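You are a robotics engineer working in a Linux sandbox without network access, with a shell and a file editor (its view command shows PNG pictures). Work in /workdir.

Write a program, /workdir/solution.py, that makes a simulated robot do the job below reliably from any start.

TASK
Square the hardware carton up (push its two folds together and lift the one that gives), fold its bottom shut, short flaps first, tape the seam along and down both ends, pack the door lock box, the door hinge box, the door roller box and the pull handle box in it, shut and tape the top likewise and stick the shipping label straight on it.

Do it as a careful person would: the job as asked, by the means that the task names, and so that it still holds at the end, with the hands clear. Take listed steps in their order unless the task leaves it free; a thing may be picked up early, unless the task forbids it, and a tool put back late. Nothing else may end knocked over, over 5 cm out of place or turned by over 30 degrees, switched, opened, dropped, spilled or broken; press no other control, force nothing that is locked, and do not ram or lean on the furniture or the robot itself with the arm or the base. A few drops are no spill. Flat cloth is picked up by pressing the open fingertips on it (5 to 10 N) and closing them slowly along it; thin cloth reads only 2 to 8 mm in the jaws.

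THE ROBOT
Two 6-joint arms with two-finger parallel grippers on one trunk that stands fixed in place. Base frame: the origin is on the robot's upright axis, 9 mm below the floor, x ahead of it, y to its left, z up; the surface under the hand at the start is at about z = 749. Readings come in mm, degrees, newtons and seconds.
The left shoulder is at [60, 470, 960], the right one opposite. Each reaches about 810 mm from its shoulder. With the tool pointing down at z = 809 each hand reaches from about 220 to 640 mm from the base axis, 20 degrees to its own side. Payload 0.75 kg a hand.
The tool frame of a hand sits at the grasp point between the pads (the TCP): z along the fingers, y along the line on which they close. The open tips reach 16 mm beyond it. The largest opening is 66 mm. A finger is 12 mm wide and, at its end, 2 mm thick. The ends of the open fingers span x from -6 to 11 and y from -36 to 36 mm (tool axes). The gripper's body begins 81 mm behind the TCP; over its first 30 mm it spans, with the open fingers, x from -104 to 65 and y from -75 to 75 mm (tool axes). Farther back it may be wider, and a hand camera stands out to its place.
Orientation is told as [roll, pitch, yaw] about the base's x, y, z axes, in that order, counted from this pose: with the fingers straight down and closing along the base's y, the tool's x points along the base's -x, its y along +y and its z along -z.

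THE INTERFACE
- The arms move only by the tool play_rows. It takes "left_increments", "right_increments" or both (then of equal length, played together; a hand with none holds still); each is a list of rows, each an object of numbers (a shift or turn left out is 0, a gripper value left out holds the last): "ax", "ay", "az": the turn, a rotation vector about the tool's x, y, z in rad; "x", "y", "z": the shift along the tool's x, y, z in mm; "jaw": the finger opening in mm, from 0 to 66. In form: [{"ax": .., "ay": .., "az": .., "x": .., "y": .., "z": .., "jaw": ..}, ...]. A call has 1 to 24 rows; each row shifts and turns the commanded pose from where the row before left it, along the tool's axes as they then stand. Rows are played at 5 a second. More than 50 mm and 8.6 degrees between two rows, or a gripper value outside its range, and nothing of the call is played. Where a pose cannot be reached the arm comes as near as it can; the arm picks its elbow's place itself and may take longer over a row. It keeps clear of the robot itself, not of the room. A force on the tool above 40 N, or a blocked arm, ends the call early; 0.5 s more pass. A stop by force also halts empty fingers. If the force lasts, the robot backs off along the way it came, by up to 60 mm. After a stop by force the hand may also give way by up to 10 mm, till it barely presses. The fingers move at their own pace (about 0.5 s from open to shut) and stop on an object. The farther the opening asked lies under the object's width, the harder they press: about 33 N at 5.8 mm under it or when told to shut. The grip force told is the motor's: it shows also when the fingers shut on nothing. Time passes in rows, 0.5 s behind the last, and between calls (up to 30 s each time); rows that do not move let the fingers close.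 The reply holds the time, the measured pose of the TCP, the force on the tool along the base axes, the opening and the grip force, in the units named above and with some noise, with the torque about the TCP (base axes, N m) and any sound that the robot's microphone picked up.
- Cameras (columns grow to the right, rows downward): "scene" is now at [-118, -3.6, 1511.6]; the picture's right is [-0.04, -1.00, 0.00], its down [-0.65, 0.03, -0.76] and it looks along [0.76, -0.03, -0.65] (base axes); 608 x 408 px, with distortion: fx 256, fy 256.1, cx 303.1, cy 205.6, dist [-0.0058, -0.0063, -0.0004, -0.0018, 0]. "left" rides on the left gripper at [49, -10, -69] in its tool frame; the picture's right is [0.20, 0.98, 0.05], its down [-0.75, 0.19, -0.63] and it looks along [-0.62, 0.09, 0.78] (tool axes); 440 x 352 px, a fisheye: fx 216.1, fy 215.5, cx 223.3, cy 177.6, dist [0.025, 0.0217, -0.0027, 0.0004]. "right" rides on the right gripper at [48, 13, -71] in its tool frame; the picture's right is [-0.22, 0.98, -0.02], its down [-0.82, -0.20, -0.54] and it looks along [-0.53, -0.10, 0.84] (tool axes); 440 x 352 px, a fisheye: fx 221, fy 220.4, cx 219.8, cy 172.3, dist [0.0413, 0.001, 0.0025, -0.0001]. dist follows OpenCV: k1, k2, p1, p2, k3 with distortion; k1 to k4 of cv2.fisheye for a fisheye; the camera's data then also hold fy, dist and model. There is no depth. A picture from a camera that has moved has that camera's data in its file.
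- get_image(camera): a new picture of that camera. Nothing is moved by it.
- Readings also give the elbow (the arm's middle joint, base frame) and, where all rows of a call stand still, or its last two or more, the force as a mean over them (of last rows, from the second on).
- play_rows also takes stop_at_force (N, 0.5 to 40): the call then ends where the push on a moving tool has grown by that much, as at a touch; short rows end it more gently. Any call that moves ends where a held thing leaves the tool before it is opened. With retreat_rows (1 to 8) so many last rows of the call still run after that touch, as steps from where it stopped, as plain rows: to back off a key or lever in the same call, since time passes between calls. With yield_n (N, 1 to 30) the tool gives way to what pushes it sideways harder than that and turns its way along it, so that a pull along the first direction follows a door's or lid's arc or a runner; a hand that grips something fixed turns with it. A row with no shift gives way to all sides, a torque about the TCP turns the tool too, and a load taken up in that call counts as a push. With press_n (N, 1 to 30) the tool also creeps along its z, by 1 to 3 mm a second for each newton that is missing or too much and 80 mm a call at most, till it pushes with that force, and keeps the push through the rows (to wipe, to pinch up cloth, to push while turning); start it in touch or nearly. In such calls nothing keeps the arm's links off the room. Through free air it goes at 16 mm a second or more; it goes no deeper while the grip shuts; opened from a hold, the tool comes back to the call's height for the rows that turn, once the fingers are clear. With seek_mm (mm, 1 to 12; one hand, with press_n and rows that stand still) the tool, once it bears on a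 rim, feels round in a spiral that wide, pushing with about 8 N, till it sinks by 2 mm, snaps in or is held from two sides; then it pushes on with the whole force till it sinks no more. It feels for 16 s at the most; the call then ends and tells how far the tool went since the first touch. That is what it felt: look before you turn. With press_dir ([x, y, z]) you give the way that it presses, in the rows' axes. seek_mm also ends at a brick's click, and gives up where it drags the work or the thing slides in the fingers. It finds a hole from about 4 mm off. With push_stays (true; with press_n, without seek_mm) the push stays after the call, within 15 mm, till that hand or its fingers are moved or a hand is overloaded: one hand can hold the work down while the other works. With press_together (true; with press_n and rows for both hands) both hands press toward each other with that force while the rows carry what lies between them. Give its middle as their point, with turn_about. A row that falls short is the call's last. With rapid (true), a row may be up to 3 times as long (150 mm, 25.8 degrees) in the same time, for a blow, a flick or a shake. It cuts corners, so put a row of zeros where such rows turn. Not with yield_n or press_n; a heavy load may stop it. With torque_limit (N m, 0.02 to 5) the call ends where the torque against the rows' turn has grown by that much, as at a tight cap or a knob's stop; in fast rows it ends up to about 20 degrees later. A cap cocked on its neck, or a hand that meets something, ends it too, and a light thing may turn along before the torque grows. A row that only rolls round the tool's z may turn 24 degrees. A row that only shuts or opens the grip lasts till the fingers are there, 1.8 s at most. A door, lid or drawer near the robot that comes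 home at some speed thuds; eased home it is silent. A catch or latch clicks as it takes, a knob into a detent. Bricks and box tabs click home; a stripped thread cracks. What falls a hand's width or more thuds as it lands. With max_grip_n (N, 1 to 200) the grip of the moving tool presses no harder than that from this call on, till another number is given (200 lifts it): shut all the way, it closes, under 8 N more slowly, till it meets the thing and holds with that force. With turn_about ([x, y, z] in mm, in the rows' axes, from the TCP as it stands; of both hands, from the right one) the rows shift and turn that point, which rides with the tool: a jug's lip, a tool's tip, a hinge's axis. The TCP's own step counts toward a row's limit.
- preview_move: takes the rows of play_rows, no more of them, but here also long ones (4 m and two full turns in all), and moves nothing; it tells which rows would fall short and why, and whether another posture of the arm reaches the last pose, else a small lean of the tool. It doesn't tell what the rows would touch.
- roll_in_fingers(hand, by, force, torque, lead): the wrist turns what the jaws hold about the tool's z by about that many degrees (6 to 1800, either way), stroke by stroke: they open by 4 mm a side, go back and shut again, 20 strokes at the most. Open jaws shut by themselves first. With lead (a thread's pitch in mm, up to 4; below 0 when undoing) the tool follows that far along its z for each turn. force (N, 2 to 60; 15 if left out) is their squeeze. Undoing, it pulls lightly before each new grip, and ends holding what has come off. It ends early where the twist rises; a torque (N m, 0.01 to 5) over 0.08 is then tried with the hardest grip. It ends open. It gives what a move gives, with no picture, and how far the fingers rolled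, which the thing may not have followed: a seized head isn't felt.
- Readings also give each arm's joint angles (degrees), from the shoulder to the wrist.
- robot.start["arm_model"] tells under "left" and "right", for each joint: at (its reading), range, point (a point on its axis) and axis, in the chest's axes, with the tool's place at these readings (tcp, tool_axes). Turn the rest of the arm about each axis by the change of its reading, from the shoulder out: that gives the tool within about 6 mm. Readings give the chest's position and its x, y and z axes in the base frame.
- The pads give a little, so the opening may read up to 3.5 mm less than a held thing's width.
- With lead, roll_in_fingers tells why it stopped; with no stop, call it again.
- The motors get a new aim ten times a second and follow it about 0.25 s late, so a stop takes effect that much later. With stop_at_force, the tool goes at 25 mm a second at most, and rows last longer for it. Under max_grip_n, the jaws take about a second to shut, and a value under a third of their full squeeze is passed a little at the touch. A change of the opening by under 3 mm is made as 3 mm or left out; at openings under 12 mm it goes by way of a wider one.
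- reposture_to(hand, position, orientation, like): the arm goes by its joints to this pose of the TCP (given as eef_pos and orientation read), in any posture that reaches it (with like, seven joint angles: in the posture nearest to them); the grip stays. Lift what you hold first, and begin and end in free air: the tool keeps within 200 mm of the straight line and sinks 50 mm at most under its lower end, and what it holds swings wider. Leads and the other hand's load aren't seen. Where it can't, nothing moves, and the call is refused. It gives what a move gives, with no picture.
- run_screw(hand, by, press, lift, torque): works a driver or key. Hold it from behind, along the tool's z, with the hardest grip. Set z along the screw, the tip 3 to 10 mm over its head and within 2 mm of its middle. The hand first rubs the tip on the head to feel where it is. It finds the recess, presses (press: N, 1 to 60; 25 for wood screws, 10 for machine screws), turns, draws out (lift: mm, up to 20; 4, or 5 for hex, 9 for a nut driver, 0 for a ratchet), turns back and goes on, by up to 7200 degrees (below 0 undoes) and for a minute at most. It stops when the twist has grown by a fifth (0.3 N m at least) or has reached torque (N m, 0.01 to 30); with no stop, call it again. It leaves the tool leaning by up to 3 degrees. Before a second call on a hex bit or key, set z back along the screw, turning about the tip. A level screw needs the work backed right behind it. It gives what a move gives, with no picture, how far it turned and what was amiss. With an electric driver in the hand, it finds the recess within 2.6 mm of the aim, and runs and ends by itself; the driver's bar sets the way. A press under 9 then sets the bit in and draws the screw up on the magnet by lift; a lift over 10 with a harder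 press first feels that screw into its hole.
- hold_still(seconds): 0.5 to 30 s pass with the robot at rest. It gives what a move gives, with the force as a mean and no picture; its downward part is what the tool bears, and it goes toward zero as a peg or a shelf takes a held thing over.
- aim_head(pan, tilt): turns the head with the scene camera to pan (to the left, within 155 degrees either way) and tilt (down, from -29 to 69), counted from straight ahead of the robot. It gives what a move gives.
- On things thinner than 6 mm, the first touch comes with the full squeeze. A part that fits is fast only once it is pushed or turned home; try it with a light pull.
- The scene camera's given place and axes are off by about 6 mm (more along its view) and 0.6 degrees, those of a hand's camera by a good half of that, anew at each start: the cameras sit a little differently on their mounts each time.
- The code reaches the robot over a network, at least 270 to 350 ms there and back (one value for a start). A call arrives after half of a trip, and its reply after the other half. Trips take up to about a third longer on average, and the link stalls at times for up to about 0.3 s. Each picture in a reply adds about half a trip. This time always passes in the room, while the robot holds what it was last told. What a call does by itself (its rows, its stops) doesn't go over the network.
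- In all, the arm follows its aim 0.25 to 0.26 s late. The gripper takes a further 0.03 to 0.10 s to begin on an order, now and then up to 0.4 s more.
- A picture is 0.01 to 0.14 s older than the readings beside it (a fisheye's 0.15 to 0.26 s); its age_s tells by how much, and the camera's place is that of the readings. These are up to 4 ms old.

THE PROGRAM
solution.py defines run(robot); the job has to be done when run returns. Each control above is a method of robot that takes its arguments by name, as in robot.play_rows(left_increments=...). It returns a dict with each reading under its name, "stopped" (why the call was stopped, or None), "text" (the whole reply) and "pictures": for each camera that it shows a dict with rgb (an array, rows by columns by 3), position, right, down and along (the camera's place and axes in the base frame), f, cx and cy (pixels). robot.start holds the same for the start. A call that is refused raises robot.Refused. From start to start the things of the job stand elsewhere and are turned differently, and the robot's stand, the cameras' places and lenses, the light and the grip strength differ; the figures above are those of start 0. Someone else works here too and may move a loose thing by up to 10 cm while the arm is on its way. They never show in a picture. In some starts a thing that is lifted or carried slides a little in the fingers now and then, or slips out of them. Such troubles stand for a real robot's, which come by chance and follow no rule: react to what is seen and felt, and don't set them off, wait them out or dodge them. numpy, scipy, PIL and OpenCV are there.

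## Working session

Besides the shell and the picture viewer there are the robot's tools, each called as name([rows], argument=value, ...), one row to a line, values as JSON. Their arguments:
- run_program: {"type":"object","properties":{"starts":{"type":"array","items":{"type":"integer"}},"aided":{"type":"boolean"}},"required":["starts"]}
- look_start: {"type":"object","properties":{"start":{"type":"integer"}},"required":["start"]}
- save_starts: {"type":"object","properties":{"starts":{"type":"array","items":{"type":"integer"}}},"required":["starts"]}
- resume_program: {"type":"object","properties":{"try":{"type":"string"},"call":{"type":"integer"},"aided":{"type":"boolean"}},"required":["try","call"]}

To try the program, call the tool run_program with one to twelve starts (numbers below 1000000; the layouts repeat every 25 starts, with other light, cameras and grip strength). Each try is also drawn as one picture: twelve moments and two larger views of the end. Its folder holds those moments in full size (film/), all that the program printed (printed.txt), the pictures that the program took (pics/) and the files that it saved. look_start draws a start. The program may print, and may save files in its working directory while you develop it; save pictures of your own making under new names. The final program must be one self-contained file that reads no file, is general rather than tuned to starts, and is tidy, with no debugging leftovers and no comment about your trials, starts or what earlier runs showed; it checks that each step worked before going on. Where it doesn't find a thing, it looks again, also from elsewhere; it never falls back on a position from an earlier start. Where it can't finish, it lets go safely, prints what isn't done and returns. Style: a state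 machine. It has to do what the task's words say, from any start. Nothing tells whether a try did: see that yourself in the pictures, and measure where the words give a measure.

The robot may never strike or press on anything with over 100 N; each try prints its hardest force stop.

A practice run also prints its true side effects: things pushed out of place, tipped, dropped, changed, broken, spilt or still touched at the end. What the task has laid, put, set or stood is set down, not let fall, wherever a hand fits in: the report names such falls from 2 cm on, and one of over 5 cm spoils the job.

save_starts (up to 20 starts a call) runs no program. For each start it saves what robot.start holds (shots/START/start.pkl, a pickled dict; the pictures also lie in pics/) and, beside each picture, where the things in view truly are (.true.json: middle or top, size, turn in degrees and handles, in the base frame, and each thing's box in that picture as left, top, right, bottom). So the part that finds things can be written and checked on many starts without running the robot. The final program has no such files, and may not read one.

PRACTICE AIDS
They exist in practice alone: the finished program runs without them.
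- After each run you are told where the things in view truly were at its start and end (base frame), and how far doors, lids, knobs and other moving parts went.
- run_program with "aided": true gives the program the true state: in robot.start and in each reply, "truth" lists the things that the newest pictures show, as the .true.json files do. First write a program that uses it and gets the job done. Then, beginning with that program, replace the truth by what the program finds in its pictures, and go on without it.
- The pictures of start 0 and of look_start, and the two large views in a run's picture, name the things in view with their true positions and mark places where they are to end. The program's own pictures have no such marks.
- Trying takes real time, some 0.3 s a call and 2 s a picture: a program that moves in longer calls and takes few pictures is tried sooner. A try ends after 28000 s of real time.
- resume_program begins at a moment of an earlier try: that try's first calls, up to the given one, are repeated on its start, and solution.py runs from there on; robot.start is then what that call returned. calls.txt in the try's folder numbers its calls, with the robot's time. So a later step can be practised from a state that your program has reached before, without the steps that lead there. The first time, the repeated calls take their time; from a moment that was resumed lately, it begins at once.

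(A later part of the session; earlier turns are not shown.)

```bash
cd /workdir && cat src/f_paths.py
```

```text
# ------------------------------------------------------------------------------------------------------- paths

SIDES = {LEFT: 1, RIGHT: -1}
EDGE, TAIL = (LENGTH + CARD) / 2, 50    # the ends of the seam, and the length of the tape on each end wall


def watching(point, heading, distance=340, pitch=40):
    """The aim from which a hand's camera sees a point just below the fingers."""
    R = pointing(heading, pitch + 15)
    return Aim(point - distance * pointing(heading, pitch)[:, 2] - R @ (49, 0, -70), R, OPEN)


def sliding(flat, goal, pitch):
    """Both hands press on the flat carton and take it along."""
    turn, paths = wrap(goal.yaw - flat.yaw), {}
    for hand, side in SIDES.items():
        R = pointing(-55 * side, pitch)
        points = [flat.p + (goal.p - flat.p) * t + 90 * level(90 * side + turn * (t - 0.5)) + 7 * UP for t in (0, 0.5, 1)]
        pull = 1.8 * unit(points[2] - points[0]) - 7 * UP
        paths[hand] = [tip_at(points[0] + 50 * UP, R), tip_at(points[0] + 8 * UP, R),
                       tip_at(points[0], R, force=-7 * UP, rows=3), tip_at(points[0], R, force=pull),
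                       *(tip_at(point, R, force=pull, speed=60) for point in points[1:]),
                       tip_at(points[2], R, force=-7 * UP, rows=2), tip_at(points[2] + 50 * UP, R, rows=3)]
    return paths


def squaring(flat, angle):
    """The left hand holds the lower layer at its edge; the right pushes the other fold toward it and lifts it.

    Returns the paths that take hold, that bend the creases to `angle`, and that let go.
    """
    front = Spot(flat.at(-WIDTH / 2, 0, 0), flat.yaw)

    def holding(y, z, force=0, **more):
        return tip_at(front.at(25, y, z), pointing(flat.yaw + 90, 45, 90), 0, -force * UP, **more)

    def lifting(a, radius=143, z=1.5, push=4, **more):
        R = pointing(np.interp(a, (70, 140), (flat.yaw + 180, 86)), np.interp(a, (25, 110), (65, 30)), 90)
        return pad_at(front.at(105 + radius * cos(a), 0, z + radius * sin(a)), R, UP, OPEN,
                      -push * max(0, cos(a)) * flat.x, **more)

    take = {LEFT: [holding(-145, 50), holding(-145, 6), holding(-114, 6, speed=40), holding(-114, 3, 12, rows=4)],
            RIGHT: [lifting(0, 175, 60, 0), lifting(0, 175, 8, 0), None, lifting(0, 172, 1, 0), lifting(0, 147, 1, speed=30)]}
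    bend = {RIGHT: [lifting(a, speed=90) for a in (5, 10, 20, *range(30, int(angle), 15), angle)]}
    leave = {RIGHT: [lifting(a, radius, push=0) for a, radius in ((120, 148), (105, 155), (90, 165), (75, 200), (60, 260))],
             LEFT: [None] * 4 + [holding(-150, 35)]}
    return take, bend, leave


def standing_up(tube, skew, goal, slant, swing):
    """The left hand pinches the upper bottom flap of the lying tube and stands it on its top flaps."""
    upper_wall = WIDTH / 2 * vec(-sin(skew), 0, cos(skew))
    grip = np.array([[-cos(slant), 0, sin(slant)], [sin(slant), 0, cos(slant)], [0, 1, 0]])

    def holding(t, back=0, jaw=0, lift=0, **more):
        R = about_z(tube.yaw + wrap(goal.yaw - tube.yaw) * t + swing * sin(180 * t)) @ about_x(-90 * t)
        p = tube.p + (goal.p - tube.p) * t
        p[2] = tube.p[2] + (upper_wall[2] + CARD / 2) * cos(90 * t) + OPEN_END * sin(90 * t) + lift
        return Aim(p + R @ (upper_wall + (-0.3 * slant, -107, 0) - back * grip[:, 2]), R @ grip, jaw, **more)

    take = [holding(0, 70, 40), holding(0, 0, 40, speed=60), holding(0, rows=4)]
    carry = [*(holding(t, lift=45 - 25 * t, speed=90) for t in np.linspace(0, 1, 8)), holding(1, speed=30)]
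    return take, carry, [holding(1, 0, 40, rows=3), holding(1, 60, 40, 30)]


def pinching_long_flaps(carton, skew, jaw=0, up=0, shear=0, **more):
    """Each hand has the upright long flap on its side between its fingers."""
    across = level(carton.yaw + 90 + skew)
    return {hand: tip_at(carton.at(-50 * side, 0, OPEN_END - 30 + up) + side * WIDTH / 2 * across,
                         pointing(carton.yaw + 90 - 90 * side, 80), jaw, -side * shear * carton.x, **more)
            for hand, side in SIDES.items()}


def truing(carton, skew, goal):
    """Sheared past square, the creases spring back to it. The carton is moved to the goal on the way."""
    past = float(np.clip(-0.8 * skew, -14, 14))
    return together([pinching_long_flaps(carton, skew, 50, 60), pinching_long_flaps(carton, skew, 50, speed=60),
                     pinching_long_flaps(carton, skew, rows=4), pinching_long_flaps(goal, past, 0, 4, past / 10, rows=8, speed=40),
                     pinching_long_flaps(goal, past, 0, 4, past / 10, rows=10), pinching_long_flaps(goal, 0, rows=5),
                     pinching_long_flaps(goal, 0, 50, rows=4), pinching_long_flaps(goal, 0, 50, 60)])


def on_short_flap(carton, hand, angle, out=0, up=0, effort=1.0):
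    """A pad lies on the outside of the short flap on that hand's side, which is folded by `angle`."""
    side = SIDES[hand]
    inward = side * carton.x * cos(angle) - UP * sin(angle)
    lean = 12 * (hand == RIGHT)
    point = carton.at(-side * (LENGTH / 2 + out - 46 * sin(angle)), lean, SHORT_HINGE + 46 * cos(angle) + up) - 2 * inward
    R = from_rotvec(lean * carton.x) @ pointing(carton.yaw + 90 - 90 * side, np.interp(angle, (30, 90, 120), (56, 62, 72)), 90)
    R = from_rotvec(lean * np.interp(angle, (0, 45), (2, 0)) * carton.x) @ R
    return pad_at(point, R, side * carton.x, np.interp(angle, (40, 80), (60, 0)),
                  inward * effort * np.interp(angle, (0, 15, 120), (0, 3, 8)))


def shutting_short_flap(carton, hand):
    """The paths that fold a short flap and that ease off.

    The left hand stays on its flap. The right one bends its flap so far that it stays down by itself.
    """
    on_flap = functools.partial(on_short_flap, carton, hand)
    fold = [on_flap(0, 30, 45), on_flap(0, 18).but(speed=100), *map(on_flap, range(0, 91, 15))]
    if hand == LEFT:
        return [*fold, on_flap(100)], [on_flap(95, effort=0.3)]
    return ([*fold, on_flap(105), on_flap(120), on_flap(124, effort=1.5)],
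            [on_flap(110, effort=0.5), on_flap(95, effort=0.3), on_flap(70, 0, 15, 0), on_flap(0, 0, 60, 0)])


def facing(carton, hand):
    """The carton's frame as a hand meets it: y leads from the long wall on that hand's side to the other."""
    return carton.turned(180 * (hand == LEFT))


def over_long_flap(carton, hand, angle, force=0, up=0, beyond=16, push=(0, 0)):
    """The shut fingers lie across the edge of the long flap on that hand's side, their tips `beyond` it."""
    own = facing(carton, hand)
    edge = own.at(25, FLAP * sin(angle) - WIDTH / 2, SHUT_END + 1 + FLAP * cos(angle) + up)
    heading, pitch = own.yaw + np.interp(angle, (45, 90), (115, 108)), np.interp(angle, (0, 50), (12, 22))
    return tip_at(edge + beyond * pointing(heading, pitch - 20)[:, 2], pointing(heading, pitch, -90 * SIDES[hand]), 0,
                  push[0] * own.x + push[1] * own.y - force * UP)


def shutting_long_flap(carton, hand, angle=0):
    """The path that folds a long flap half way, from the angle at which it stands, and the one that shuts it."""
    begin = [over_long_flap(carton, hand, 0, up=25, beyond=-25), over_long_flap(carton, hand, 0, up=12).but(speed=100),
             *(over_long_flap(carton, hand, fold, 7, push=(0, 1)) for fold in (3, 15, 30, 45))]
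    if angle > 25:
        begin = [over_long_flap(carton, hand, 30, up=30), over_long_flap(carton, hand, 35, up=8), begin[-1]]
    return begin, [over_long_flap(carton, hand, fold, force) for fold, force in ((60, 6), (75, 6), (90, 12))]


def on_top(carton, hand, x, y, force=0, up=0, push=0, **more):
    """The shut fingers lie flat on the carton, from that hand's side, and push it along the seam."""
    own = facing(carton, hand)
    return tip_at(own.at(x, y, SHUT_END + 1 + up), pointing(own.yaw + 110, 24, -90 * SIDES[hand]), 0,
                  push * own.x - force * UP, **more)


class GunHold(namedtuple("GunHold", "p R")):
    """The pose of the gun in the tool frame."""

    def aim(self, roller, R, force=(0, 0, 0), **more):
        """The handle gives between the pads, so the hand turns further by as much."""
        tool = R @ self.R.T
        give = from_rotvec(GUN_GIVE * (R[:, 1] @ force) * R[:, 2])
        return Aim(roller - tool @ self.p, give @ tool, 0, np.r_[force, np.cross(tool @ self.p / 1000, force)], **more)

    def slipped(self, along, across, turn):
        """The hold after the handle has slid and turned between the pads."""
        R = self.R @ about_y(turn)
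        return GunHold(self.p + self.R @ (GUN_GRIP + (along, 0, across)) - R @ GUN_GRIP, R)

    def outline(self):
        return self.p + GUN_HEAD @ self.R.T


SWIVEL, GUN_GIVE = 40, 0.9      # degrees; degrees per newton across the roller
GUN_HOLD = GunHold(TIP * UP - about_z(180) @ about_y(SWIVEL - 180) @ GUN_GRIP, about_z(180) @ about_y(SWIVEL - 180))


def raising_gun(gun, steepness):
    """The handle is raised about the nose. It swivels between the pads, which then hold it over a greater length."""
    nose = vec(0, 0, -GUN_THICKNESS / 2)
    return [tip_at(gun.world(nose + about_y(steepness * t) @ (GUN_GRIP - nose) + ROLLER_RADIUS * sin(steepness * t) * UP),
                   pointing(gun.yaw, 90 + (steepness - SWIVEL) * t, 180)) for t in np.linspace(0, 1, 5)]


def rolling(carton, hold, x, drop, face, slope, force=0, away=0, lift=0, **more):
    """The roller bears on the seam's line at x, `drop` below the top: on the first wall (-90), the top or the last (90).

    The handle leads, `slope` off the upright.
    """
    way = facing(carton, LEFT)
    normal = way.x * sin(face) + UP * cos(face)
    R = np.c_[-way.x * sin(slope) - UP * cos(slope), -way.x * cos(slope) + UP * sin(slope), way.y]
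    return hold.aim(way.at(x, 0, SHUT_END - drop) + (ROLLER_RADIUS + away) * normal, R,
                    lift * UP - force * normal, **more)


def taping(carton, hold):
    """The paths up the first wall and onto the top, along the top and down the last wall, and that cut the tape."""
    roll = functools.partial(rolling, carton, hold)
    first = [roll(-EDGE, -50, -90, 20, away=25), roll(-EDGE, TAIL, -90, 8, away=20, speed=80), roll(-EDGE, TAIL, -90, 6),
             roll(-EDGE, TAIL - 9, -90, 6, 3, rows=4), roll(-EDGE, 8, -90, 8, 3, lift=2),
             roll(-EDGE, -12, -90, 12, 1, lift=3), roll(6 - EDGE, -3, 0, 15, lift=2, rows=3),
             roll(16 - EDGE, 0, 0, 15, rows=2), roll(22 - EDGE, 0, 0, 15, 5, rows=2), roll(-55, 0, 0, 20, 7)]
    rest = [roll(EDGE - 14, 0, 0, 43, 4), roll(EDGE, 0, 45, 47, 2, rows=3),
            roll(EDGE, 10, 90, 51, 2.5, rows=3), roll(EDGE, TAIL - 6, 90, 54, 2.5)]
    cut = [roll(EDGE, TAIL, 90, 36, 2), roll(EDGE, TAIL, 90, 28, away=30), roll(EDGE, -30, 90, 0, away=40),
           roll(EDGE, -90, 90, -10, away=20)]
    return first, rest, cut


def clasping(carton, force=0, out=0, roll=0, pitch=13, **more):
    """The fingertips of both hands bear on the long walls of the carton, which is turned over by `roll`."""
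    turn, aims = from_rotvec(roll * carton.y), {}
    for hand, twist, jaw in ((LEFT, 0, OPEN), (RIGHT, -90, 0)):
        own = facing(carton, hand)
        aims[hand] = tip_at(own.at(0, -(WIDTH + CARD) / 2 - out, 0) - 20 * turn @ UP,
                            turn @ pointing(own.yaw + 90, pitch * cos(roll), twist), jaw, force * own.y, **more)
    return aims


def turning_over(carton, goal):
    """The paths that clasp the carton, that turn it over and set it down at the goal, and that let go."""
    high = goal.raised(185 - SHUT_END)
    take = [clasping(carton, out=50), clasping(carton, out=12), clasping(carton, speed=30), clasping(carton, 4, rows=4)]
    turn = [clasping(carton.raised(30), 4), *(clasping(high, 4, roll=roll) for roll in range(0, 181, 20)),
            clasping(goal.raised(20), 4, roll=180), clasping(goal, 3, 0, 180, 20, speed=25)]
    return together(take), together(turn), together([clasping(goal, 0, 0, 180, 22, rows=4), clasping(goal, 0, 35, 180, 32)])


def at_long_flaps(carton, face, angle, force=0, away=0, up=0, **more):
    """Both long flaps are folded by `angle`. Shut fingers push on their outer face (1), or open ones hook the inner (-1)."""
    aims = {}
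    for hand, side in SIDES.items():
        own = facing(carton, hand)
        push, along = face * (own.y * cos(angle) - UP * sin(angle)), own.y * sin(angle) + UP * cos(angle)
        pitch, jaw = (40, 0) if face > 0 else (72 + 0.8 * angle, 56)
        R = pointing(own.yaw + 90, pitch, -90 * side) @ about_y(20 * (hand == RIGHT))
        point = own.at(0, -WIDTH / 2, LONG_HINGE + up) + FLAP * along + 18 * (-along if face > 0 else R[:, 2])
        aims[hand] = pad_at(point - (3 + away) * push, R, push, jaw, force * push, **more)
    return aims


def spreading(carton):
    """The paths that bend both long flaps outward, and that let go."""
    bend = [at_long_flaps(carton, -1, 0, away=22, up=60), at_long_flaps(carton, -1, 0, away=18, speed=80),
            *(at_long_flaps(carton, -1, -angle, min(5, angle / 5)) for angle in range(0, 51, 10))]
    leave = [at_long_flaps(carton, -1, -30), at_long_flaps(carton, -1, -18), at_long_flaps(carton, -1, -18, up=50)]
    return together(bend), together(leave)


def raising_long_flap(carton, hand):
    steps = [at_long_flaps(carton, 1, -35, away=25, up=40), at_long_flaps(carton, 1, -35, away=15, up=10),
             *(at_long_flaps(carton, 1, angle, force) for angle, force in ((-25, 0), (-10, 3), (9, 4))),
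             at_long_flaps(carton, 1, 9, 4, rows=10), at_long_flaps(carton, 1, -5), at_long_flaps(carton, 1, -5, away=25, up=20)]
    return [step[hand] for step in steps]


def gripping(box, R, depth, jaw, back=0, **more):
    """The fingertips are `depth` below the top of the box, either side of it."""
    return tip_at(box.spot.at(0, 0, box.height - depth) - back * R[:, 2], R, jaw, **more)


def lowering(carton, box, lateral, base, depth):
    """Takes a box down into the carton. The hand leans toward the middle to clear the flaps."""
    lean = math.copysign(6 if base else 14, lateral)
    tilt = from_rotvec(lean * carton.x)
    inner = math.copysign(box.width / 2, lateral)
    tips = (carton.at(STACK_X, lateral - inner, 2 * CARD - SHUT_END + base) + tilt @ (inner * carton.y + (box.height - depth) * UP))
    down = tip_at(tips, tilt @ pointing(carton.yaw, 90))
    return [tip_at(carton.at(STACK_X, 0, OPEN_END + 45), from_rotvec(-12 * carton.x) @ pointing(carton.yaw, 90)),
            tip_at(carton.at(STACK_X, lateral / 2, 85), from_rotvec(lean / 2 * carton.x) @ pointing(carton.yaw, 90)),
            down.shifted(45 * UP), down.shifted(10 * UP, speed=50), down]


def held_corners(box, depth):
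    return [vec(x * box.length, y * box.width, TIP + box.height - depth) for x in (-0.5, 0.5) for y in (-0.5, 0.5)]


def together(steps):
    """Turns a list of steps, each with aims for some hands, into a path for each hand."""
    return {hand: [step.get(hand) for step in steps] for hand in HANDS if any(hand in step for step in steps)}


def joined(stages):
    """The paths of the first stage's hands through all the stages."""
    return {hand: [aim for stage in stages for aim in stage.get(hand, []) if aim] for hand in stages[0]}


def all_work(place):
    """The paths of the work on the carton where it stands at this place, each with the points that the hand carries."""
    upright, upended, box = place.raised(SHUT_END), place.raised(OPEN_END), Block(place, *BOXES["door lock box"][1])
    work = [truing(upended, 0, upended), joined(turning_over(upended, upright)), joined(spreading(upright)),
            {hand: raising_long_flap(upright, hand) for hand in HANDS},
            *({LEFT: lowering(upright, box, lateral, 0, 0)} for lateral, _ in STACKS.values())]
    for carton in (upright, upended):
        work += [{hand: sum(shutting(carton, hand), []) for hand in HANDS} for shutting in (shutting_short_flap, shutting_long_flap)]
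    return [*((paths, ()) for paths in work),
            *(({RIGHT: sum(taping(carton, GUN_HOLD), [])}, GUN_HOLD.outline()) for carton in (upright, upended))]


class LabelGrip(namedtuple("LabelGrip", "slant tilt roll")):
    """One finger is over the label's near end and one under it. They point `slant` off its length, and `tilt` down."""

    def at(self, label, angle=0, jaw=0, back=0, up=0, **more):
        """The label stands at `angle` on its far end."""
        free, heading = LABEL_LENGTH - LABEL_PINCH, label.yaw + self.slant
        point = label.at(LABEL_LENGTH / 2 - free * cos(angle), 0, free * sin(angle) + up) - back * level(heading)
        return tip_at(point, from_rotvec(self.tilt * label.y) @ pointing(heading, 0, self.roll), jaw, **more)

    def taking(self, label):
        return [self.at(label, 0, 26, 40, 50), self.at(label, 0, 26, 32), self.at(label, 0, 26, speed=40),
                self.at(label, 0, 26, rows=2), self.at(label, rows=4), self.at(label, 15, speed=40),
                self.at(label, 30, speed=40), self.at(label, 30, up=60)]

    def laying(self, place):
        return [self.at(place, 35, up=50), *(self.at(place, angle, speed=35) for angle in (35, 18, 4))]

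    def leaving(self, place):
        return [self.at(place, 4, 12, up=6, rows=4), self.at(place, 4, 12, 32, 6, speed=20), self.at(place, 4, 12, 40, 50)]


def label_place(carton):
    return Spot(carton.at(0, -30, SHUT_END + 1), carton.yaw)


def tacking(place):
    """A fingertip comes down on the label's far end."""
    return [tip_at(place.at(35, 0, up), pointing(place.yaw - 50, 45, -90), 0, -force * UP, rows=rows)
            for up, force, rows in ((40, 0, 1), (10, 0, 1), (0, 6, 4))]


def smoothing(carton, label):
    """The left hand holds the carton while the right wipes over the whole label, from where it is tacked."""
    def wiping(x, y, force=5, up=0):
        return on_top(carton, RIGHT, *carton.local(label.at(x, y, 0))[:2], force, up)

    strokes = [wiping(x * (-1) ** i, y) for i, y in enumerate((0, -15, -30, 15, 30)) for x in (50, -50)]
    return {LEFT: [on_top(carton, LEFT, 0, -50, up=50), on_top(carton, LEFT, 0, -50, 10, rows=4)],
            RIGHT: [wiping(35, 0, 0, 50), wiping(35, 0, 0, 10), wiping(35, 0), *strokes]}
```

```bash
cd /workdir && sed -n 308,360p src/g_job.py && cat src/e_body.py
```

```text
        if scene.skew < -20:
            self.overbend = min(150, self.overbend + 8)
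            scene.flat = scene.on_bench(tube, WIDTH / 2 * (1 + sin(scene.skew)))
            return "square"
        take, carry, leave = max((standing_up(tube, scene.skew, goal, slant, swing) for slant in (10, 20, 32) for swing in (-20, 0, 20)),
                                 key=lambda stages: self.margin({LEFT: sum(stages, [])}, scene.fixtures()))
        self.rest(RIGHT)
        self.travel({LEFT: take + carry})
        if self.has_moved(scene.find_tube, tube):
            return "stand_up"
        body.move({LEFT: take}, max_grip_n=200)
        if body.gap(LEFT) < 0.7:
            raise Setback("the flap is not between the fingers")
        body.move({LEFT: carry})
        body.move({LEFT: leave})
        scene.carton = goal
        return "true_up"

    def inspect_carton(self):
        """After a mishap: sees whether the carton is flat, lies open or stands."""
        scene = self.scene
        views, results = self.locate(list, scene.tube.at(0, 0, WIDTH / 2)), []
        for state, find in (("slide_flat", Scene.find_flat), ("stand_up", Scene.find_tube), ("true_up", Scene.find_carton)):
            for near in (scene.tube, self.work_place):
                guess = copy.copy(scene)
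                guess.tube, guess.carton = (None if state == "slide_flat" else near), (near if state == "true_up" else None)
                with contextlib.suppress(Setback):
                    find(guess, views)
                    results.append((guess, state))
        if not results:
            raise Setback("the carton is not to be seen")
        self.scene, state = max(results, key=lambda result: result[0].agreement)
        return state

    def true_up(self):
        scene, carton, goal = self.scene, self.locate_carton(), self.work_place.raised(OPEN_END)
        if abs(scene.skew) < 4 + self.visits["true_up"] and carton.apart(goal) < 18:
            self.steps_done = 1
            return "fold_short_flaps"
        paths = truing(carton, scene.skew, goal)
        self.travel(paths)
        self.body.move(paths)
        scene.carton, scene.skew = goal, 0
        return "true_up"

    # ---- shutting and taping

    def fold_short_flaps(self):
        body, scene, carton = self.body, self.scene, self.locate_carton()
        if max(scene.flaps[1::2]) > 30:
            return "fold_long_flaps"
        if not self.packed:
            return "fold_long_flaps" if all(self.fold_held(hand) for hand in (RIGHT, LEFT)) else "true_up"

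# ------------------------------------------------------------------------------------------------------ motion

class Body:
    """The robot's arms and cameras, in true coordinates."""

    def __init__(self, robot):
        self.robot = robot
        self.readings = dict(robot.start)
        self.arms = {hand: Arm(hand) for hand in HANDS}
        self.mounts = {camera: np.zeros(6) for camera in (*HANDS, SCENE)}
        for hand in HANDS:
            self.restart(hand)

    def call(self, control, **arguments):
        try:
            reply = getattr(self.robot, control)(**arguments)
        except self.robot.Refused as refusal:
            raise Setback(f"{control} was refused: {refusal}") from refusal
        self.readings.update(reply)
        return reply

    def joints(self, hand):
        arm = self.arms[hand]
        coarse = np.delete(self.readings[f"{hand}_joint angles"], 2) * arm.signs
        R = Rotation.from_euler("xyz", self.readings[f"{hand}_orientation"], degrees=True).as_matrix() @ TOOL_DOWN
        fine = arm.nearest(arm.inverse(vec(*self.readings[f"{hand}_eef_pos"]), R), coarse)
        return coarse if fine is None else fine

    def restart(self, hand):
        """After a stop the robot commands the pose that it measures."""
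        arm = self.arms[hand]
        arm.q = self.joints(hand)
        arm.sent, arm.wrench, arm.trend = arm.forward(arm.q), np.zeros(6), np.zeros(6)

    def anchor(self, hand):
        """Rows are relative. In free air, this makes the robot's command equal to the one reckoned here."""
        arm = self.arms[hand]
        orientation = Rotation.from_matrix(arm.sent[1] @ TOOL_DOWN).as_euler("xyz", degrees=True)
        self.call("reposture_to", hand=hand, position=arm.sent[0].tolist(), orientation=orientation.tolist(),
                  like=np.insert(arm.q * arm.signs, 2, 0).tolist())

    def pose(self, hand):
        return self.arms[hand].pose(self.joints(hand))

    def aim(self, hand):
        return self.arms[hand].pose(self.arms[hand].q)

    def tip(self, hand):
        pose = self.pose(hand)
        return pose.p + TIP * pose.R[:, 2]

    def above_aim(self, hand):
        return self.pose(hand).p[2] - self.aim(hand).p[2]

    def gap(self, hand):
        return self.readings[f"{hand}_finger_gap"]

    def wait(self, seconds):
        self.call("hold_still", seconds=seconds)

    def look(self, *cameras):
        views = []
        for camera in cameras:
            picture = self.call("get_image", camera=camera)["pictures"][camera]
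            views.append(View(camera, picture, {hand: (arm, self.joints(hand), self.gap(hand)) for hand, arm in self.arms.items()}))
            views[-1].place(self.mounts[camera])
        return views

    def play(self, tracks, **options):
        """Plays one list of (joints, wrench, opening) a hand, a row each."""
        count = max(map(len, tracks.values()))
        tracks = {hand: track + track[-1:] * (count - len(track)) for hand, track in tracks.items()}
        for first in range(0, count, 24):
            rows = {f"{hand}_increments": [self.arms[hand].row_to(*step) for step in track[first:first + 24]]
                    for hand, track in tracks.items()}
            reply = self.call("play_rows", **rows, **options)
            stopped = reply["stopped"] or " ".join(line for line in reply["text"].splitlines() if "out of reach" in line)
            if stopped:
                for hand in tracks:
                    self.restart(hand)
                raise Setback(stopped)

    def move(self, paths, speed=120, **options):
        """Takes each hand through its aims along straight lines, in step with the other. None waits a step."""
        tracks = {hand: [(self.arms[hand].q, self.arms[hand].wrench, None)] for hand in paths}
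        for aims in itertools.zip_longest(*paths.values()):
            legs = {hand: aim for hand, aim in zip(paths, aims) if aim}
            count = max(self.arms[hand].rows_needed(tracks[hand][-1][0], aim, speed) for hand, aim in legs.items())
            for hand, track in tracks.items():
                if hand not in legs:
                    track += track[-1:] * count
                    continue
                (q, wrench, _), aim = track[-1], legs[hand]
                goal = np.zeros(6) if aim.force is None else np.r_[aim.force, 0, 0, 0][:6]
                track += zip(self.arms[hand].line(q, aim, count), np.linspace(wrench, goal, count + 1)[1:], [aim.jaw] * count)
        self.play({hand: track[1:] for hand, track in tracks.items()}, **options)

    def between(self, hand, postures):
        """Postures a row apart that lead, joint by joint, from the present one through these."""
        arm, way = self.arms[hand], []
        for a, b in zip([arm.q, *postures], postures):
            poses = [arm.forward(q) for q in np.linspace(a, b, 7)]
            pace = max(max(norm(u[0] - v[0]) / 40, norm(to_rotvec(u[1].T @ v[1])) / 7.6) for u, v in zip(poses, poses[1:]))
            way += list(np.linspace(a, b, math.ceil(max(6 * pace, abs(b - a).max() / 12, 0.5)) + 1)[1:])
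        return way

    def swing(self, ways, jaws=None):
        self.play({hand: [(q, np.zeros(6), (jaws or {}).get(hand)) for q in way] for hand, way in ways.items()})

    def route(self, hand, aims, blocks, carried):
        """A clear way to the first aim, ending in the posture that suits the aims after it."""
        arm, other = self.arms[hand], self.arms[HANDS[hand == LEFT]]
        goal = max(arm.postures(aims[0]), default=None, key=lambda q: min(arm.ease(aims, q), 9) - abs(q - arm.q).max() / 90)
        if goal is None or arm.ease(aims, goal) < -12:
            raise Setback(f"the {hand} hand cannot work at {np.round(aims[0].p)}")
        other_hand = hand_points(other.pose(other.q), other.jaw)

        def room(q):
            pose = arm.pose(q)
            points = np.vstack([hand_points(pose, max(arm.jaw, aims[0].jaw or 0)), *(pose.p + pose.R @ c for c in carried)])
            return min(clearance(points, blocks), cdist(points, other_hand).min() - 20)

        def raised(q, lift, back):
            pose = arm.pose(q)
            return arm.nearest(arm.postures(pose.shifted(lift * UP - back * level(q[0]))), q)

        needed = min(20, room(arm.q) - 3, room(goal) - 3)
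        best_room, best_way = -math.inf, None
        for lift, back in ((0, 0), (50, 10), (100, 30), (60, 100), (170, 60), (150, 150), (250, 120)):
            stops = [raised(q, lift + max(0, arm.pose(r).p[2] - arm.pose(q).p[2]) / 2, back) if lift else None
                     for q, r in ((arm.q, goal), (goal, arm.q))]
            way = self.between(hand, [np.clip(q, JOINT_LOW, JOINT_HIGH) for q in stops if q is not None] + [goal])
            least = min(map(room, way))
            if least > best_room:
                best_room, best_way = least, way
            if least >= needed:
                break
        if best_room < min(0, needed - 10):
            raise Setback(f"the {hand} hand has no clear way to {np.round(aims[0].p)}")
        return best_way

    def travel(self, paths, blocks, carried=()):
        """Takes each hand through free air to the beginning of its path. `carried` are points in the tool frame."""
        paths = {hand: [aim for aim in aims if aim] for hand, aims in paths.items()}
        self.swing({hand: self.route(hand, aims, blocks, carried) for hand, aims in paths.items()},
                   {hand: aims[0].jaw for hand, aims in paths.items()})
```

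```bash
cd /workdir && cat src/a_geometry.py src/z_harness.py mk sm lg sv fv
```

```text
"""Squares up a carton, tapes its bottom, packs four boxes, tapes the top and labels it.

The robot first calibrates its joints and cameras from its own pictures. Things are then found by fitting their
outlines to the pictures, and a state machine (class Job) does the work step by step, checking each step.
Units are mm, degrees and newtons, in the base frame.
"""
import contextlib
import copy
import functools
import itertools
import math
from collections import Counter, namedtuple

import cv2
import numpy as np
from scipy.ndimage import gaussian_filter
from scipy.spatial.distance import cdist
from scipy.spatial.transform import Rotation

LEFT, RIGHT, SCENE = "left", "right", "scene"
HANDS = (LEFT, RIGHT)


# ---------------------------------------------------------------------------------------------------- geometry

def vec(*values):
    return np.array(values, float)


UP = vec(0, 0, 1)
TOOL_DOWN = np.diag([-1.0, 1.0, -1.0])


def cos(angle):
    return math.cos(math.radians(angle))


def sin(angle):
    return math.sin(math.radians(angle))


def atan2(y, x):
    return math.degrees(math.atan2(y, x))


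def wrap(angle, period=360):
    return (angle + period / 2) % period - period / 2


def norm(v):
    return float(np.linalg.norm(v))


def unit(v):
    return np.asarray(v, float) / norm(v)


def level(heading):
    return vec(cos(heading), sin(heading), 0)


def heading_of(v):
    return atan2(v[1], v[0])


def about_x(angle):
    c, s = cos(angle), sin(angle)
    return np.array([[1, 0, 0], [0, c, -s], [0, s, c]])


def about_y(angle):
    c, s = cos(angle), sin(angle)
    return np.array([[c, 0, s], [0, 1, 0], [-s, 0, c]])


def about_z(angle):
    c, s = cos(angle), sin(angle)
    return np.array([[c, -s, 0], [s, c, 0], [0, 0, 1]])


def from_rotvec(degrees):
    return cv2.Rodrigues(np.radians(degrees))[0]


def to_rotvec(R):
    return Rotation.from_matrix(R).as_rotvec(degrees=True)


def pointing(heading, pitch, roll=0):
    """Tool axes for fingers that point along `heading`, `pitch` below level. At roll 0 the camera is underneath."""
    return about_z(heading) @ about_y(pitch - 90) @ TOOL_DOWN @ about_z(roll)


class Aim(namedtuple("Aim", "p R jaw force speed rows", defaults=(None, None, None, 1))):
    """A pose for the tool, with the opening and the force that the hand is to exert there."""

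    def shifted(self, shift, **changes):
        return self._replace(p=self.p + shift, **{"force": None, "speed": None, "rows": 1, **changes})

    def but(self, **changes):
        return self._replace(**changes)


def blend(a, b, t):
    return a[0] + (b[0] - a[0]) * t, a[1] @ from_rotvec(to_rotvec(a[1].T @ b[1]) * t)


class Spot(namedtuple("Spot", "p yaw")):
    """An upright frame: a point and a heading."""

    @property
    def x(self):
        return level(self.yaw)

    @property
    def y(self):
        return level(self.yaw + 90)

    def turned(self, angle):
        return Spot(self.p, self.yaw + angle)

    def raised(self, height):
        return Spot(self.p + height * UP, self.yaw)

    def at(self, x, y, z):
        return self.world(vec(x, y, z))

    def world(self, points):
        return self.p + np.asarray(points, float) @ about_z(self.yaw).T

    def local(self, points):
        return (points - self.p) @ about_z(self.yaw)

    def apart(self, other, radius=100):
        """How far a thing of this radius moves, at most, between the two spots."""
        return norm(self.p - other.p) + radius * abs(math.radians(wrap(self.yaw - other.yaw, 180)))


class Block(namedtuple("Block", "spot length width height")):
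    """An obstacle that stands on its spot."""

    def distance(self, points):
        local = self.spot.local(points)
        beyond = np.c_[abs(local[:, :2]), local[:, 2]] - (self.length / 2, self.width / 2, self.height)
        return np.linalg.norm(np.maximum(beyond, 0), axis=1) + np.minimum(beyond.max(1), 0)

    def footprint(self, step=20):
        sides = (np.linspace(-size / 2, size / 2, int(size / step) + 2) for size in (self.length, self.width))
        return self.spot.world([(x, y, 0) for x, y in itertools.product(*sides)])


def clearance(points, blocks):
    return min((block.distance(points).min() for block in blocks), default=math.inf)
def first_good(choices, merit, enough):
    """The first choice that is good enough, or else the best."""
    best, best_merit = None, -math.inf
    for choice in choices:
        value = merit(choice)
        if value >= enough:
            return choice
        if value > best_merit:
            best, best_merit = choice, value
    return best


# ===================================================================== practice harness (not in the final program)
import pickle, time, traceback, builtins
np.set_printoptions(precision=1, suppress=True, linewidth=200)
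LOG = open('log.txt', 'w'); DEV = dict(n=0, truth={}, seen=[], shots=[], states={})
def log(*a): builtins.print('\n', *a, file=LOG, flush=True, end='')
def add(*a): builtins.print(' ', *a, file=LOG, flush=True, end='')
def print(*a): log('>>', *a)
def I(v): return ','.join(str(int(round(x))) for x in np.ravel(v))
def note(reply):
    if 'truth' in reply:
        DEV['seen'] = []
        for t in reply['truth']:
            k = t['name'].replace('hardware carton ', ''); DEV['truth'][k] = t; DEV['seen'].append(k)
def true_carton():
    T = {k: DEV['truth'][k] for k in DEV['seen']}; a = DEV.get('wall', 90)
    for k in ('left wall', 'right wall'): a = T[k]['now'] if k in T else a
    if 'back wall' in T: a = 180 - T['back wall']['now']
    DEV['wall'] = a; s = vec(cos(a), 0, sin(a)) * 76.8; o = -s; A = []; B = []
    mid = {'front': o, 'back': s, 'left': vec(-106.8, 0, 0), 'right': vec(106.8, 0, 0)}
    for k, t in T.items():
        w = k.split()
        if k == 'hardware carton': A += [o]; B += [t['centre']]
        elif w[-1] == 'wall': A += [mid[w[0]]]; B += [t['centre']]
        elif w[-1] == 'flap': A += [mid[w[0]] + vec(0, (1 if w[1] == 'top' else -1) * (47 if w[0] in ('left', 'right') else 50.5), 0)]; B += [t['pivot']]
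    A = np.array(A); B = np.array(B, float)
    if len(A) < 3 or np.linalg.svd(A - A.mean(0))[1][1] < 40:
        t = T.get('hardware carton')
        if not t or 'inside' not in T: return None
        X = level(t['yaw']); N = level(t['yaw'] + 90); N = N * np.sign(N @ (vec(*T['inside']['top']) - t['centre'])) * sin(t['tilt']) + UP * cos(t['tilt'])
        R = np.c_[X, np.cross(N, X), N]
        return vec(*t['centre']) - R @ o, R, a
    R = Rotation.align_vectors(B - B.mean(0), A - A.mean(0))[0].as_matrix()
    return B.mean(0) - R @ A.mean(0), R, a
def clog():
    t = true_carton()
    if t is None: return
    DEV['carton'] = t
    c, R, a = t; o = f"C {I(c)} y{atan2(R[1, 0], R[0, 0]):.0f} w{a:.0f}" + ("" if abs(R[2]).max() > .9995 else f" up{I(R[2] * 57)}")
    for k, t in sorted(DEV['truth'].items(), key=lambda kv: kv[0].split()[::-1]):
        if k.endswith('flap') and k in DEV['seen'] and abs(t['now']) > 1.5: o += f" {''.join(w[0] for w in k.split()[:2])}={t['now'] + .01:.0f}"
    if o != DEV.get('last'): add(o)
    DEV['last'] = o
def true_gun(body):
    t = DEV['truth']['red tape gun']; c = vec(*t['centre']); v = vec(*t['handles'][0]) - c
    R = Rotation.align_vectors([v, -body.pose(RIGHT).R[:, 1]], [vec(-93.3, -17.3, 0), vec(0, 1, 0)], weights=[np.inf, 1])[0].as_matrix()
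    return c - R @ GUN_MIDDLE, R
def glog(body):
    r, G = true_gun(body); t = body.pose(RIGHT); H = t.R.T @ G; c = DEV['job'].scene.carton
    add(f"G{I(t.R.T @ (r - t.p))} a{atan2(H[0, 0], H[2, 0]):.0f}" + (f" R{I(Spot(DEV['carton'][0], c.yaw).local(r))}" if c and norm(r - c.p) < 300 else f" z{r[2]:.0f}"))
_call, _look, _step = Body.call, Body.look, Job.step
def call(self, control, **kw):
    DEV['n'] += 1; old = dict(DEV['truth']); reply = _call(self, control, **kw); note(reply)
    if control == 'play_rows':
        o = f"#{DEV['n']}"
        for h in HANDS:
            if h + '_increments' in kw:
                e = self.pose(h).p - self.aim(h).p; dq = abs(self.joints(h) - self.arms[h].q).max(); f = vec(*reply[h + '_ft_force'])
                o += f" |{h[0]} {I(self.tip(h))}" + (f" e{I(e)}" if norm(e) > 3 else '') + (f" dq{dq:.0f}" if dq > 8 else '') + (f" f{I(f)}" if norm(f) > 12 else '') + (f" g{self.gap(h):.1f}" if abs(self.gap(h) - self.arms[h].jaw) > 1.5 else '')
        log(o)
    if reply.get('stopped'): add('STOP', reply['stopped'][:110])
    for l in reply['text'].split('\n'):
        if l and control != 'get_image' and not any(k in l[:25] for k in ('eef_pos', 'orientation', 'ft_', 'mean force', 'finger_gap', 'grip_force', 'joint angles', 'elbow', 'joints allow', 'chest ', 'head pan', 'time_s', 'stops so far', 'stopped in')): add('<<' + l[:150] + '>>')
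    if control != 'get_image' or kw['camera'] == SCENE: clog()
    for k in DEV['seen']:
        t = DEV['truth'][k]
        if k == 'red tape gun' and 15 < self.gap(RIGHT) < 28 and control == 'play_rows': glog(self)
        elif (k.endswith('box') or k in ('label feeder', 'red tape gun', 'shipping label')) and k in old and norm(vec(*t['centre']) - old[k]['centre']) > 3: add(f"[{k.split()[-2]} {I(t['centre'])} y{t['yaw']:.0f} t{t['tilt']:.0f}]")
    return reply
def look(self, *cams):
    views = _look(self, *cams); add('(' + ''.join(c[0] for c in cams) + f"{len(DEV['shots'])})")
    for v in views: DEV['shots'].append((v, dict(n=DEV['n'], state=DEV.get('state'), truth=dict(DEV['truth']), seen=list(DEV['seen']), carton=true_carton(), hands={h: (self.joints(h), self.gap(h)) for h in HANDS})))
    return views
def plain(o):
    if isinstance(o, tuple) and hasattr(o, '_fields'): return ('@nt', type(o).__name__, [plain(v) for v in o])
    if isinstance(o, (list, tuple, set)): return type(o)(plain(v) for v in o)
    if isinstance(o, dict): return {k: plain(v) for k, v in o.items() if k not in ('robot', 'readings')}
    if type(o).__name__ in globals() and hasattr(o, '__dict__') and not isinstance(o, Rotation): return ('@ob', type(o).__name__, plain(o.__dict__))
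    return o
def unplain(o):
    if isinstance(o, tuple) and o and isinstance(o[0], str) and o[0] == '@nt': return globals()[o[1]](*unplain(o[2]))
    if isinstance(o, tuple) and o and isinstance(o[0], str) and o[0] == '@ob': x = object.__new__(globals()[o[1]]); x.__dict__.update(unplain(o[2])); return x
    if isinstance(o, (list, tuple, set)): return type(o)(unplain(v) for v in o)
    if isinstance(o, dict): return {k: Counter(v) if k in ('visits', 'setbacks') else unplain(v) for k, v in o.items()}
    return o
class Enough(BaseException): pass
def step(self):
    DEV['state'] = self.state; DEV['states'][DEV['n']] = pickle.dumps((plain(self.__dict__), DEV['truth']))
    log(f"== {self.state} @{DEV['n']} t={self.body.readings['time_s']:.0f}")
    DEV['count'] = DEV.get('count', 0) + 1
    if self.state in UNTIL and DEV['count'] > 1: raise Enough
    _step(self)
Body.call, Body.look, Job.step = call, look, step
def watch_find(kind):
    f = getattr(Scene, 'find_' + kind)
    def g(self, *a, **k):
        r = f(self, *a, **k); T = DEV['truth']; t = None; more = ''
            s = r.spot if kind == 'box' else r
            if kind in ('carton', 'flat', 'tube'):
                c, R, w = DEV['carton']; t = Spot(c, heading_of(R[:, 0])); more = '' if kind == 'flat' else f" s{self.skew:.0f}" + (f" {I(self.flaps)}" if kind == 'carton' else '')
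            elif kind == 'gun': t = Spot(Spot(vec(*T['red tape gun']['centre']), T['red tape gun']['yaw']).world(-GUN_MIDDLE), T['red tape gun']['yaw'])
            elif kind == 'hold': add(f"{{hold {I(r.p)} a{atan2(r.R[0, 0], r.R[2, 0]):.0f}}}")
            else:
                x = T[a[0] if kind == 'box' else 'shipping label']; t = Spot(vec(*x['centre']), x['yaw'] + 90 * (kind != 'box'))
                if kind == 'held_label': t = Spot(t.at(-38, 0, 0), t.yaw)
            if t: add(f"{{{kind} {I((s.p - t.p)[:2])} {wrap(s.yaw - t.yaw, 180):.0f}°{more}}}")
        return r
    setattr(Scene, 'find_' + kind, g)
for _k in ('carton', 'flat', 'tube', 'gun', 'hold', 'box', 'label', 'held_label', 'stuck_label'): watch_find(_k)
_cover = Scene.tape_cover
def cover(self, v): r = _cover(self, v); add(f"{{tape {I(100 * np.array(r))}}}"); return r
Scene.tape_cover = cover
def run(robot):
    note(robot.start); job = DEV['job'] = Job(robot)
    if RESUME:
        DEV['n'] = RESUME[0]; d, tr = pickle.loads(RESUME[1]); job.__dict__.update(unplain(d)); DEV['truth'] = {**tr, **DEV['truth']}
        job.body.robot, job.body.readings = robot, dict(robot.start); job.state = STATE or job.state; job.scene.__dict__ = {**Scene().__dict__, **job.scene.__dict__}
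    try: (extra if 'extra' in globals() else Job.run)(job)
    except Enough: pass
    except Exception: log(' / '.join(l.strip()[-110:] for l in traceback.format_exc().split('\n') if 'File' in l or l[:1].strip())[-200:][::1].replace('File "solution.py", line ', ''))
    finally:
        log(f"== end t={job.body.readings['time_s']:.0f} cpu={time.process_time():.0f}")
        for v, d in DEV['shots']: v.place(job.body.mounts[v.camera])
        pickle.dump([({k: plain(x) for k, x in v.__dict__.items() if k in ('camera', 'stance', 'arm', 'q', 'rgb', 'focal', 'centre', 'lens', 'fisheye', 'p', 'R', 'mount')}, d) for v, d in DEV['shots']], open('shots.pkl', 'wb'))
        DEV['states'][-1] = pickle.dumps((plain(job.__dict__), DEV['truth'])); pickle.dump(DEV['states'], open('states.pkl', 'wb'))
        if AWAY: robot.aim_head(pan=150, tilt=-20)
#!/usr/bin/env python3
"""mk [final] [until=a,b] [resume=RUN_startN:call] [extra=file] [away]"""
import sys,glob,pickle,py_compile
o=dict((a.split('=')+[1])[:2] for a in sys.argv[1:])
s=''.join(open(f).read() for f in sorted(glob.glob('/workdir/src/[a-y]_*.py')))
if 'final' not in o:
    r=None
    if 'resume' in o:
        d,n=o['resume'].split(':'); r=(int(n),pickle.load(open(f'/workdir/runs/{d}/states.pkl','rb'))[int(n)])
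    s+=open('/workdir/src/z_harness.py').read()+f"UNTIL={o.get('until','').split(',')!r}\nAWAY={'away' in o}\nSTATE={o.get('state')!r}\nRESUME={r!r}\n"
    for f in o.get('extra','').split(','):
        if f: s+=open(f'/workdir/dev/{f}.py').read()
open('/workdir/solution.py','w').write(s); py_compile.compile('/workdir/solution.py',doraise=True)
#!/bin/bash
# sm RUN - states and messages
for d in /workdir/runs/$1*; do echo -n "--- $(basename $d): "; grep -h '^ *==\|^ *>>\|Error\|{tape' $d/log.txt | sed -E 's/^ *== ([a-z_]*) @([0-9]*).*/\1@\2/; s/^ *#.*(\{tape[^}]*\}).*/\1/; s/^ *>> (.{0,150}).*/\n  >>\1\n/; s/Setback in //; s/stopped in row [0-9]* //; s/\(the readings.*//; s/_flaps//; s/^(calibrate|plan_[a-z_]*)@.*//' | tr '\n' ' ' | sed 's/  >>/\n  >>/g' | tr -s ' '; echo; done
#!/bin/bash
# lg RUN [from-pattern] [width]
for d in /workdir/runs/$1*; do echo "--- $(basename $d)"; sed -n "/${2:-== plan}/,\$p" $d/log.txt | sed -E "s/ [bflr]b=(89|90)//g" | cut -c1-${3:-170} | tr -s ' '; echo; done
#!/usr/bin/env python3
"""sv RUN i,j,k [cols] [scale]  - sheet of shots"""
exec(open('/workdir/dev/off.py').read())
V=shots(runs(sys.argv[1])[0]); a=sys.argv
sheet([V[i].rgb if V[i].camera!=SCENE else V[i].rgb[28:380,84:524] for i in map(int,a[2].split(','))],int(a[3]) if len(a)>3 else 3,sc=float(a[4]) if len(a)>4 else 1)
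#!/usr/bin/env python3
"""fv RUN i,j,k [cols] [scale] - film frames"""
exec(open('/workdir/dev/off.py').read())
a=sys.argv; F=sorted(glob.glob(f'/workdir/runs/{runs(a[1])[0]}/film/*')); ims=[cv2.imread(F[int(i)])[:,:,::-1] for i in a[2].split(',')]
print([os.path.basename(F[int(i)]) for i in a[2].split(',')],ims[0].shape)
sheet(ims,int(a[3]) if len(a)>3 else 3,sc=float(a[4]) if len(a)>4 else 1)
```

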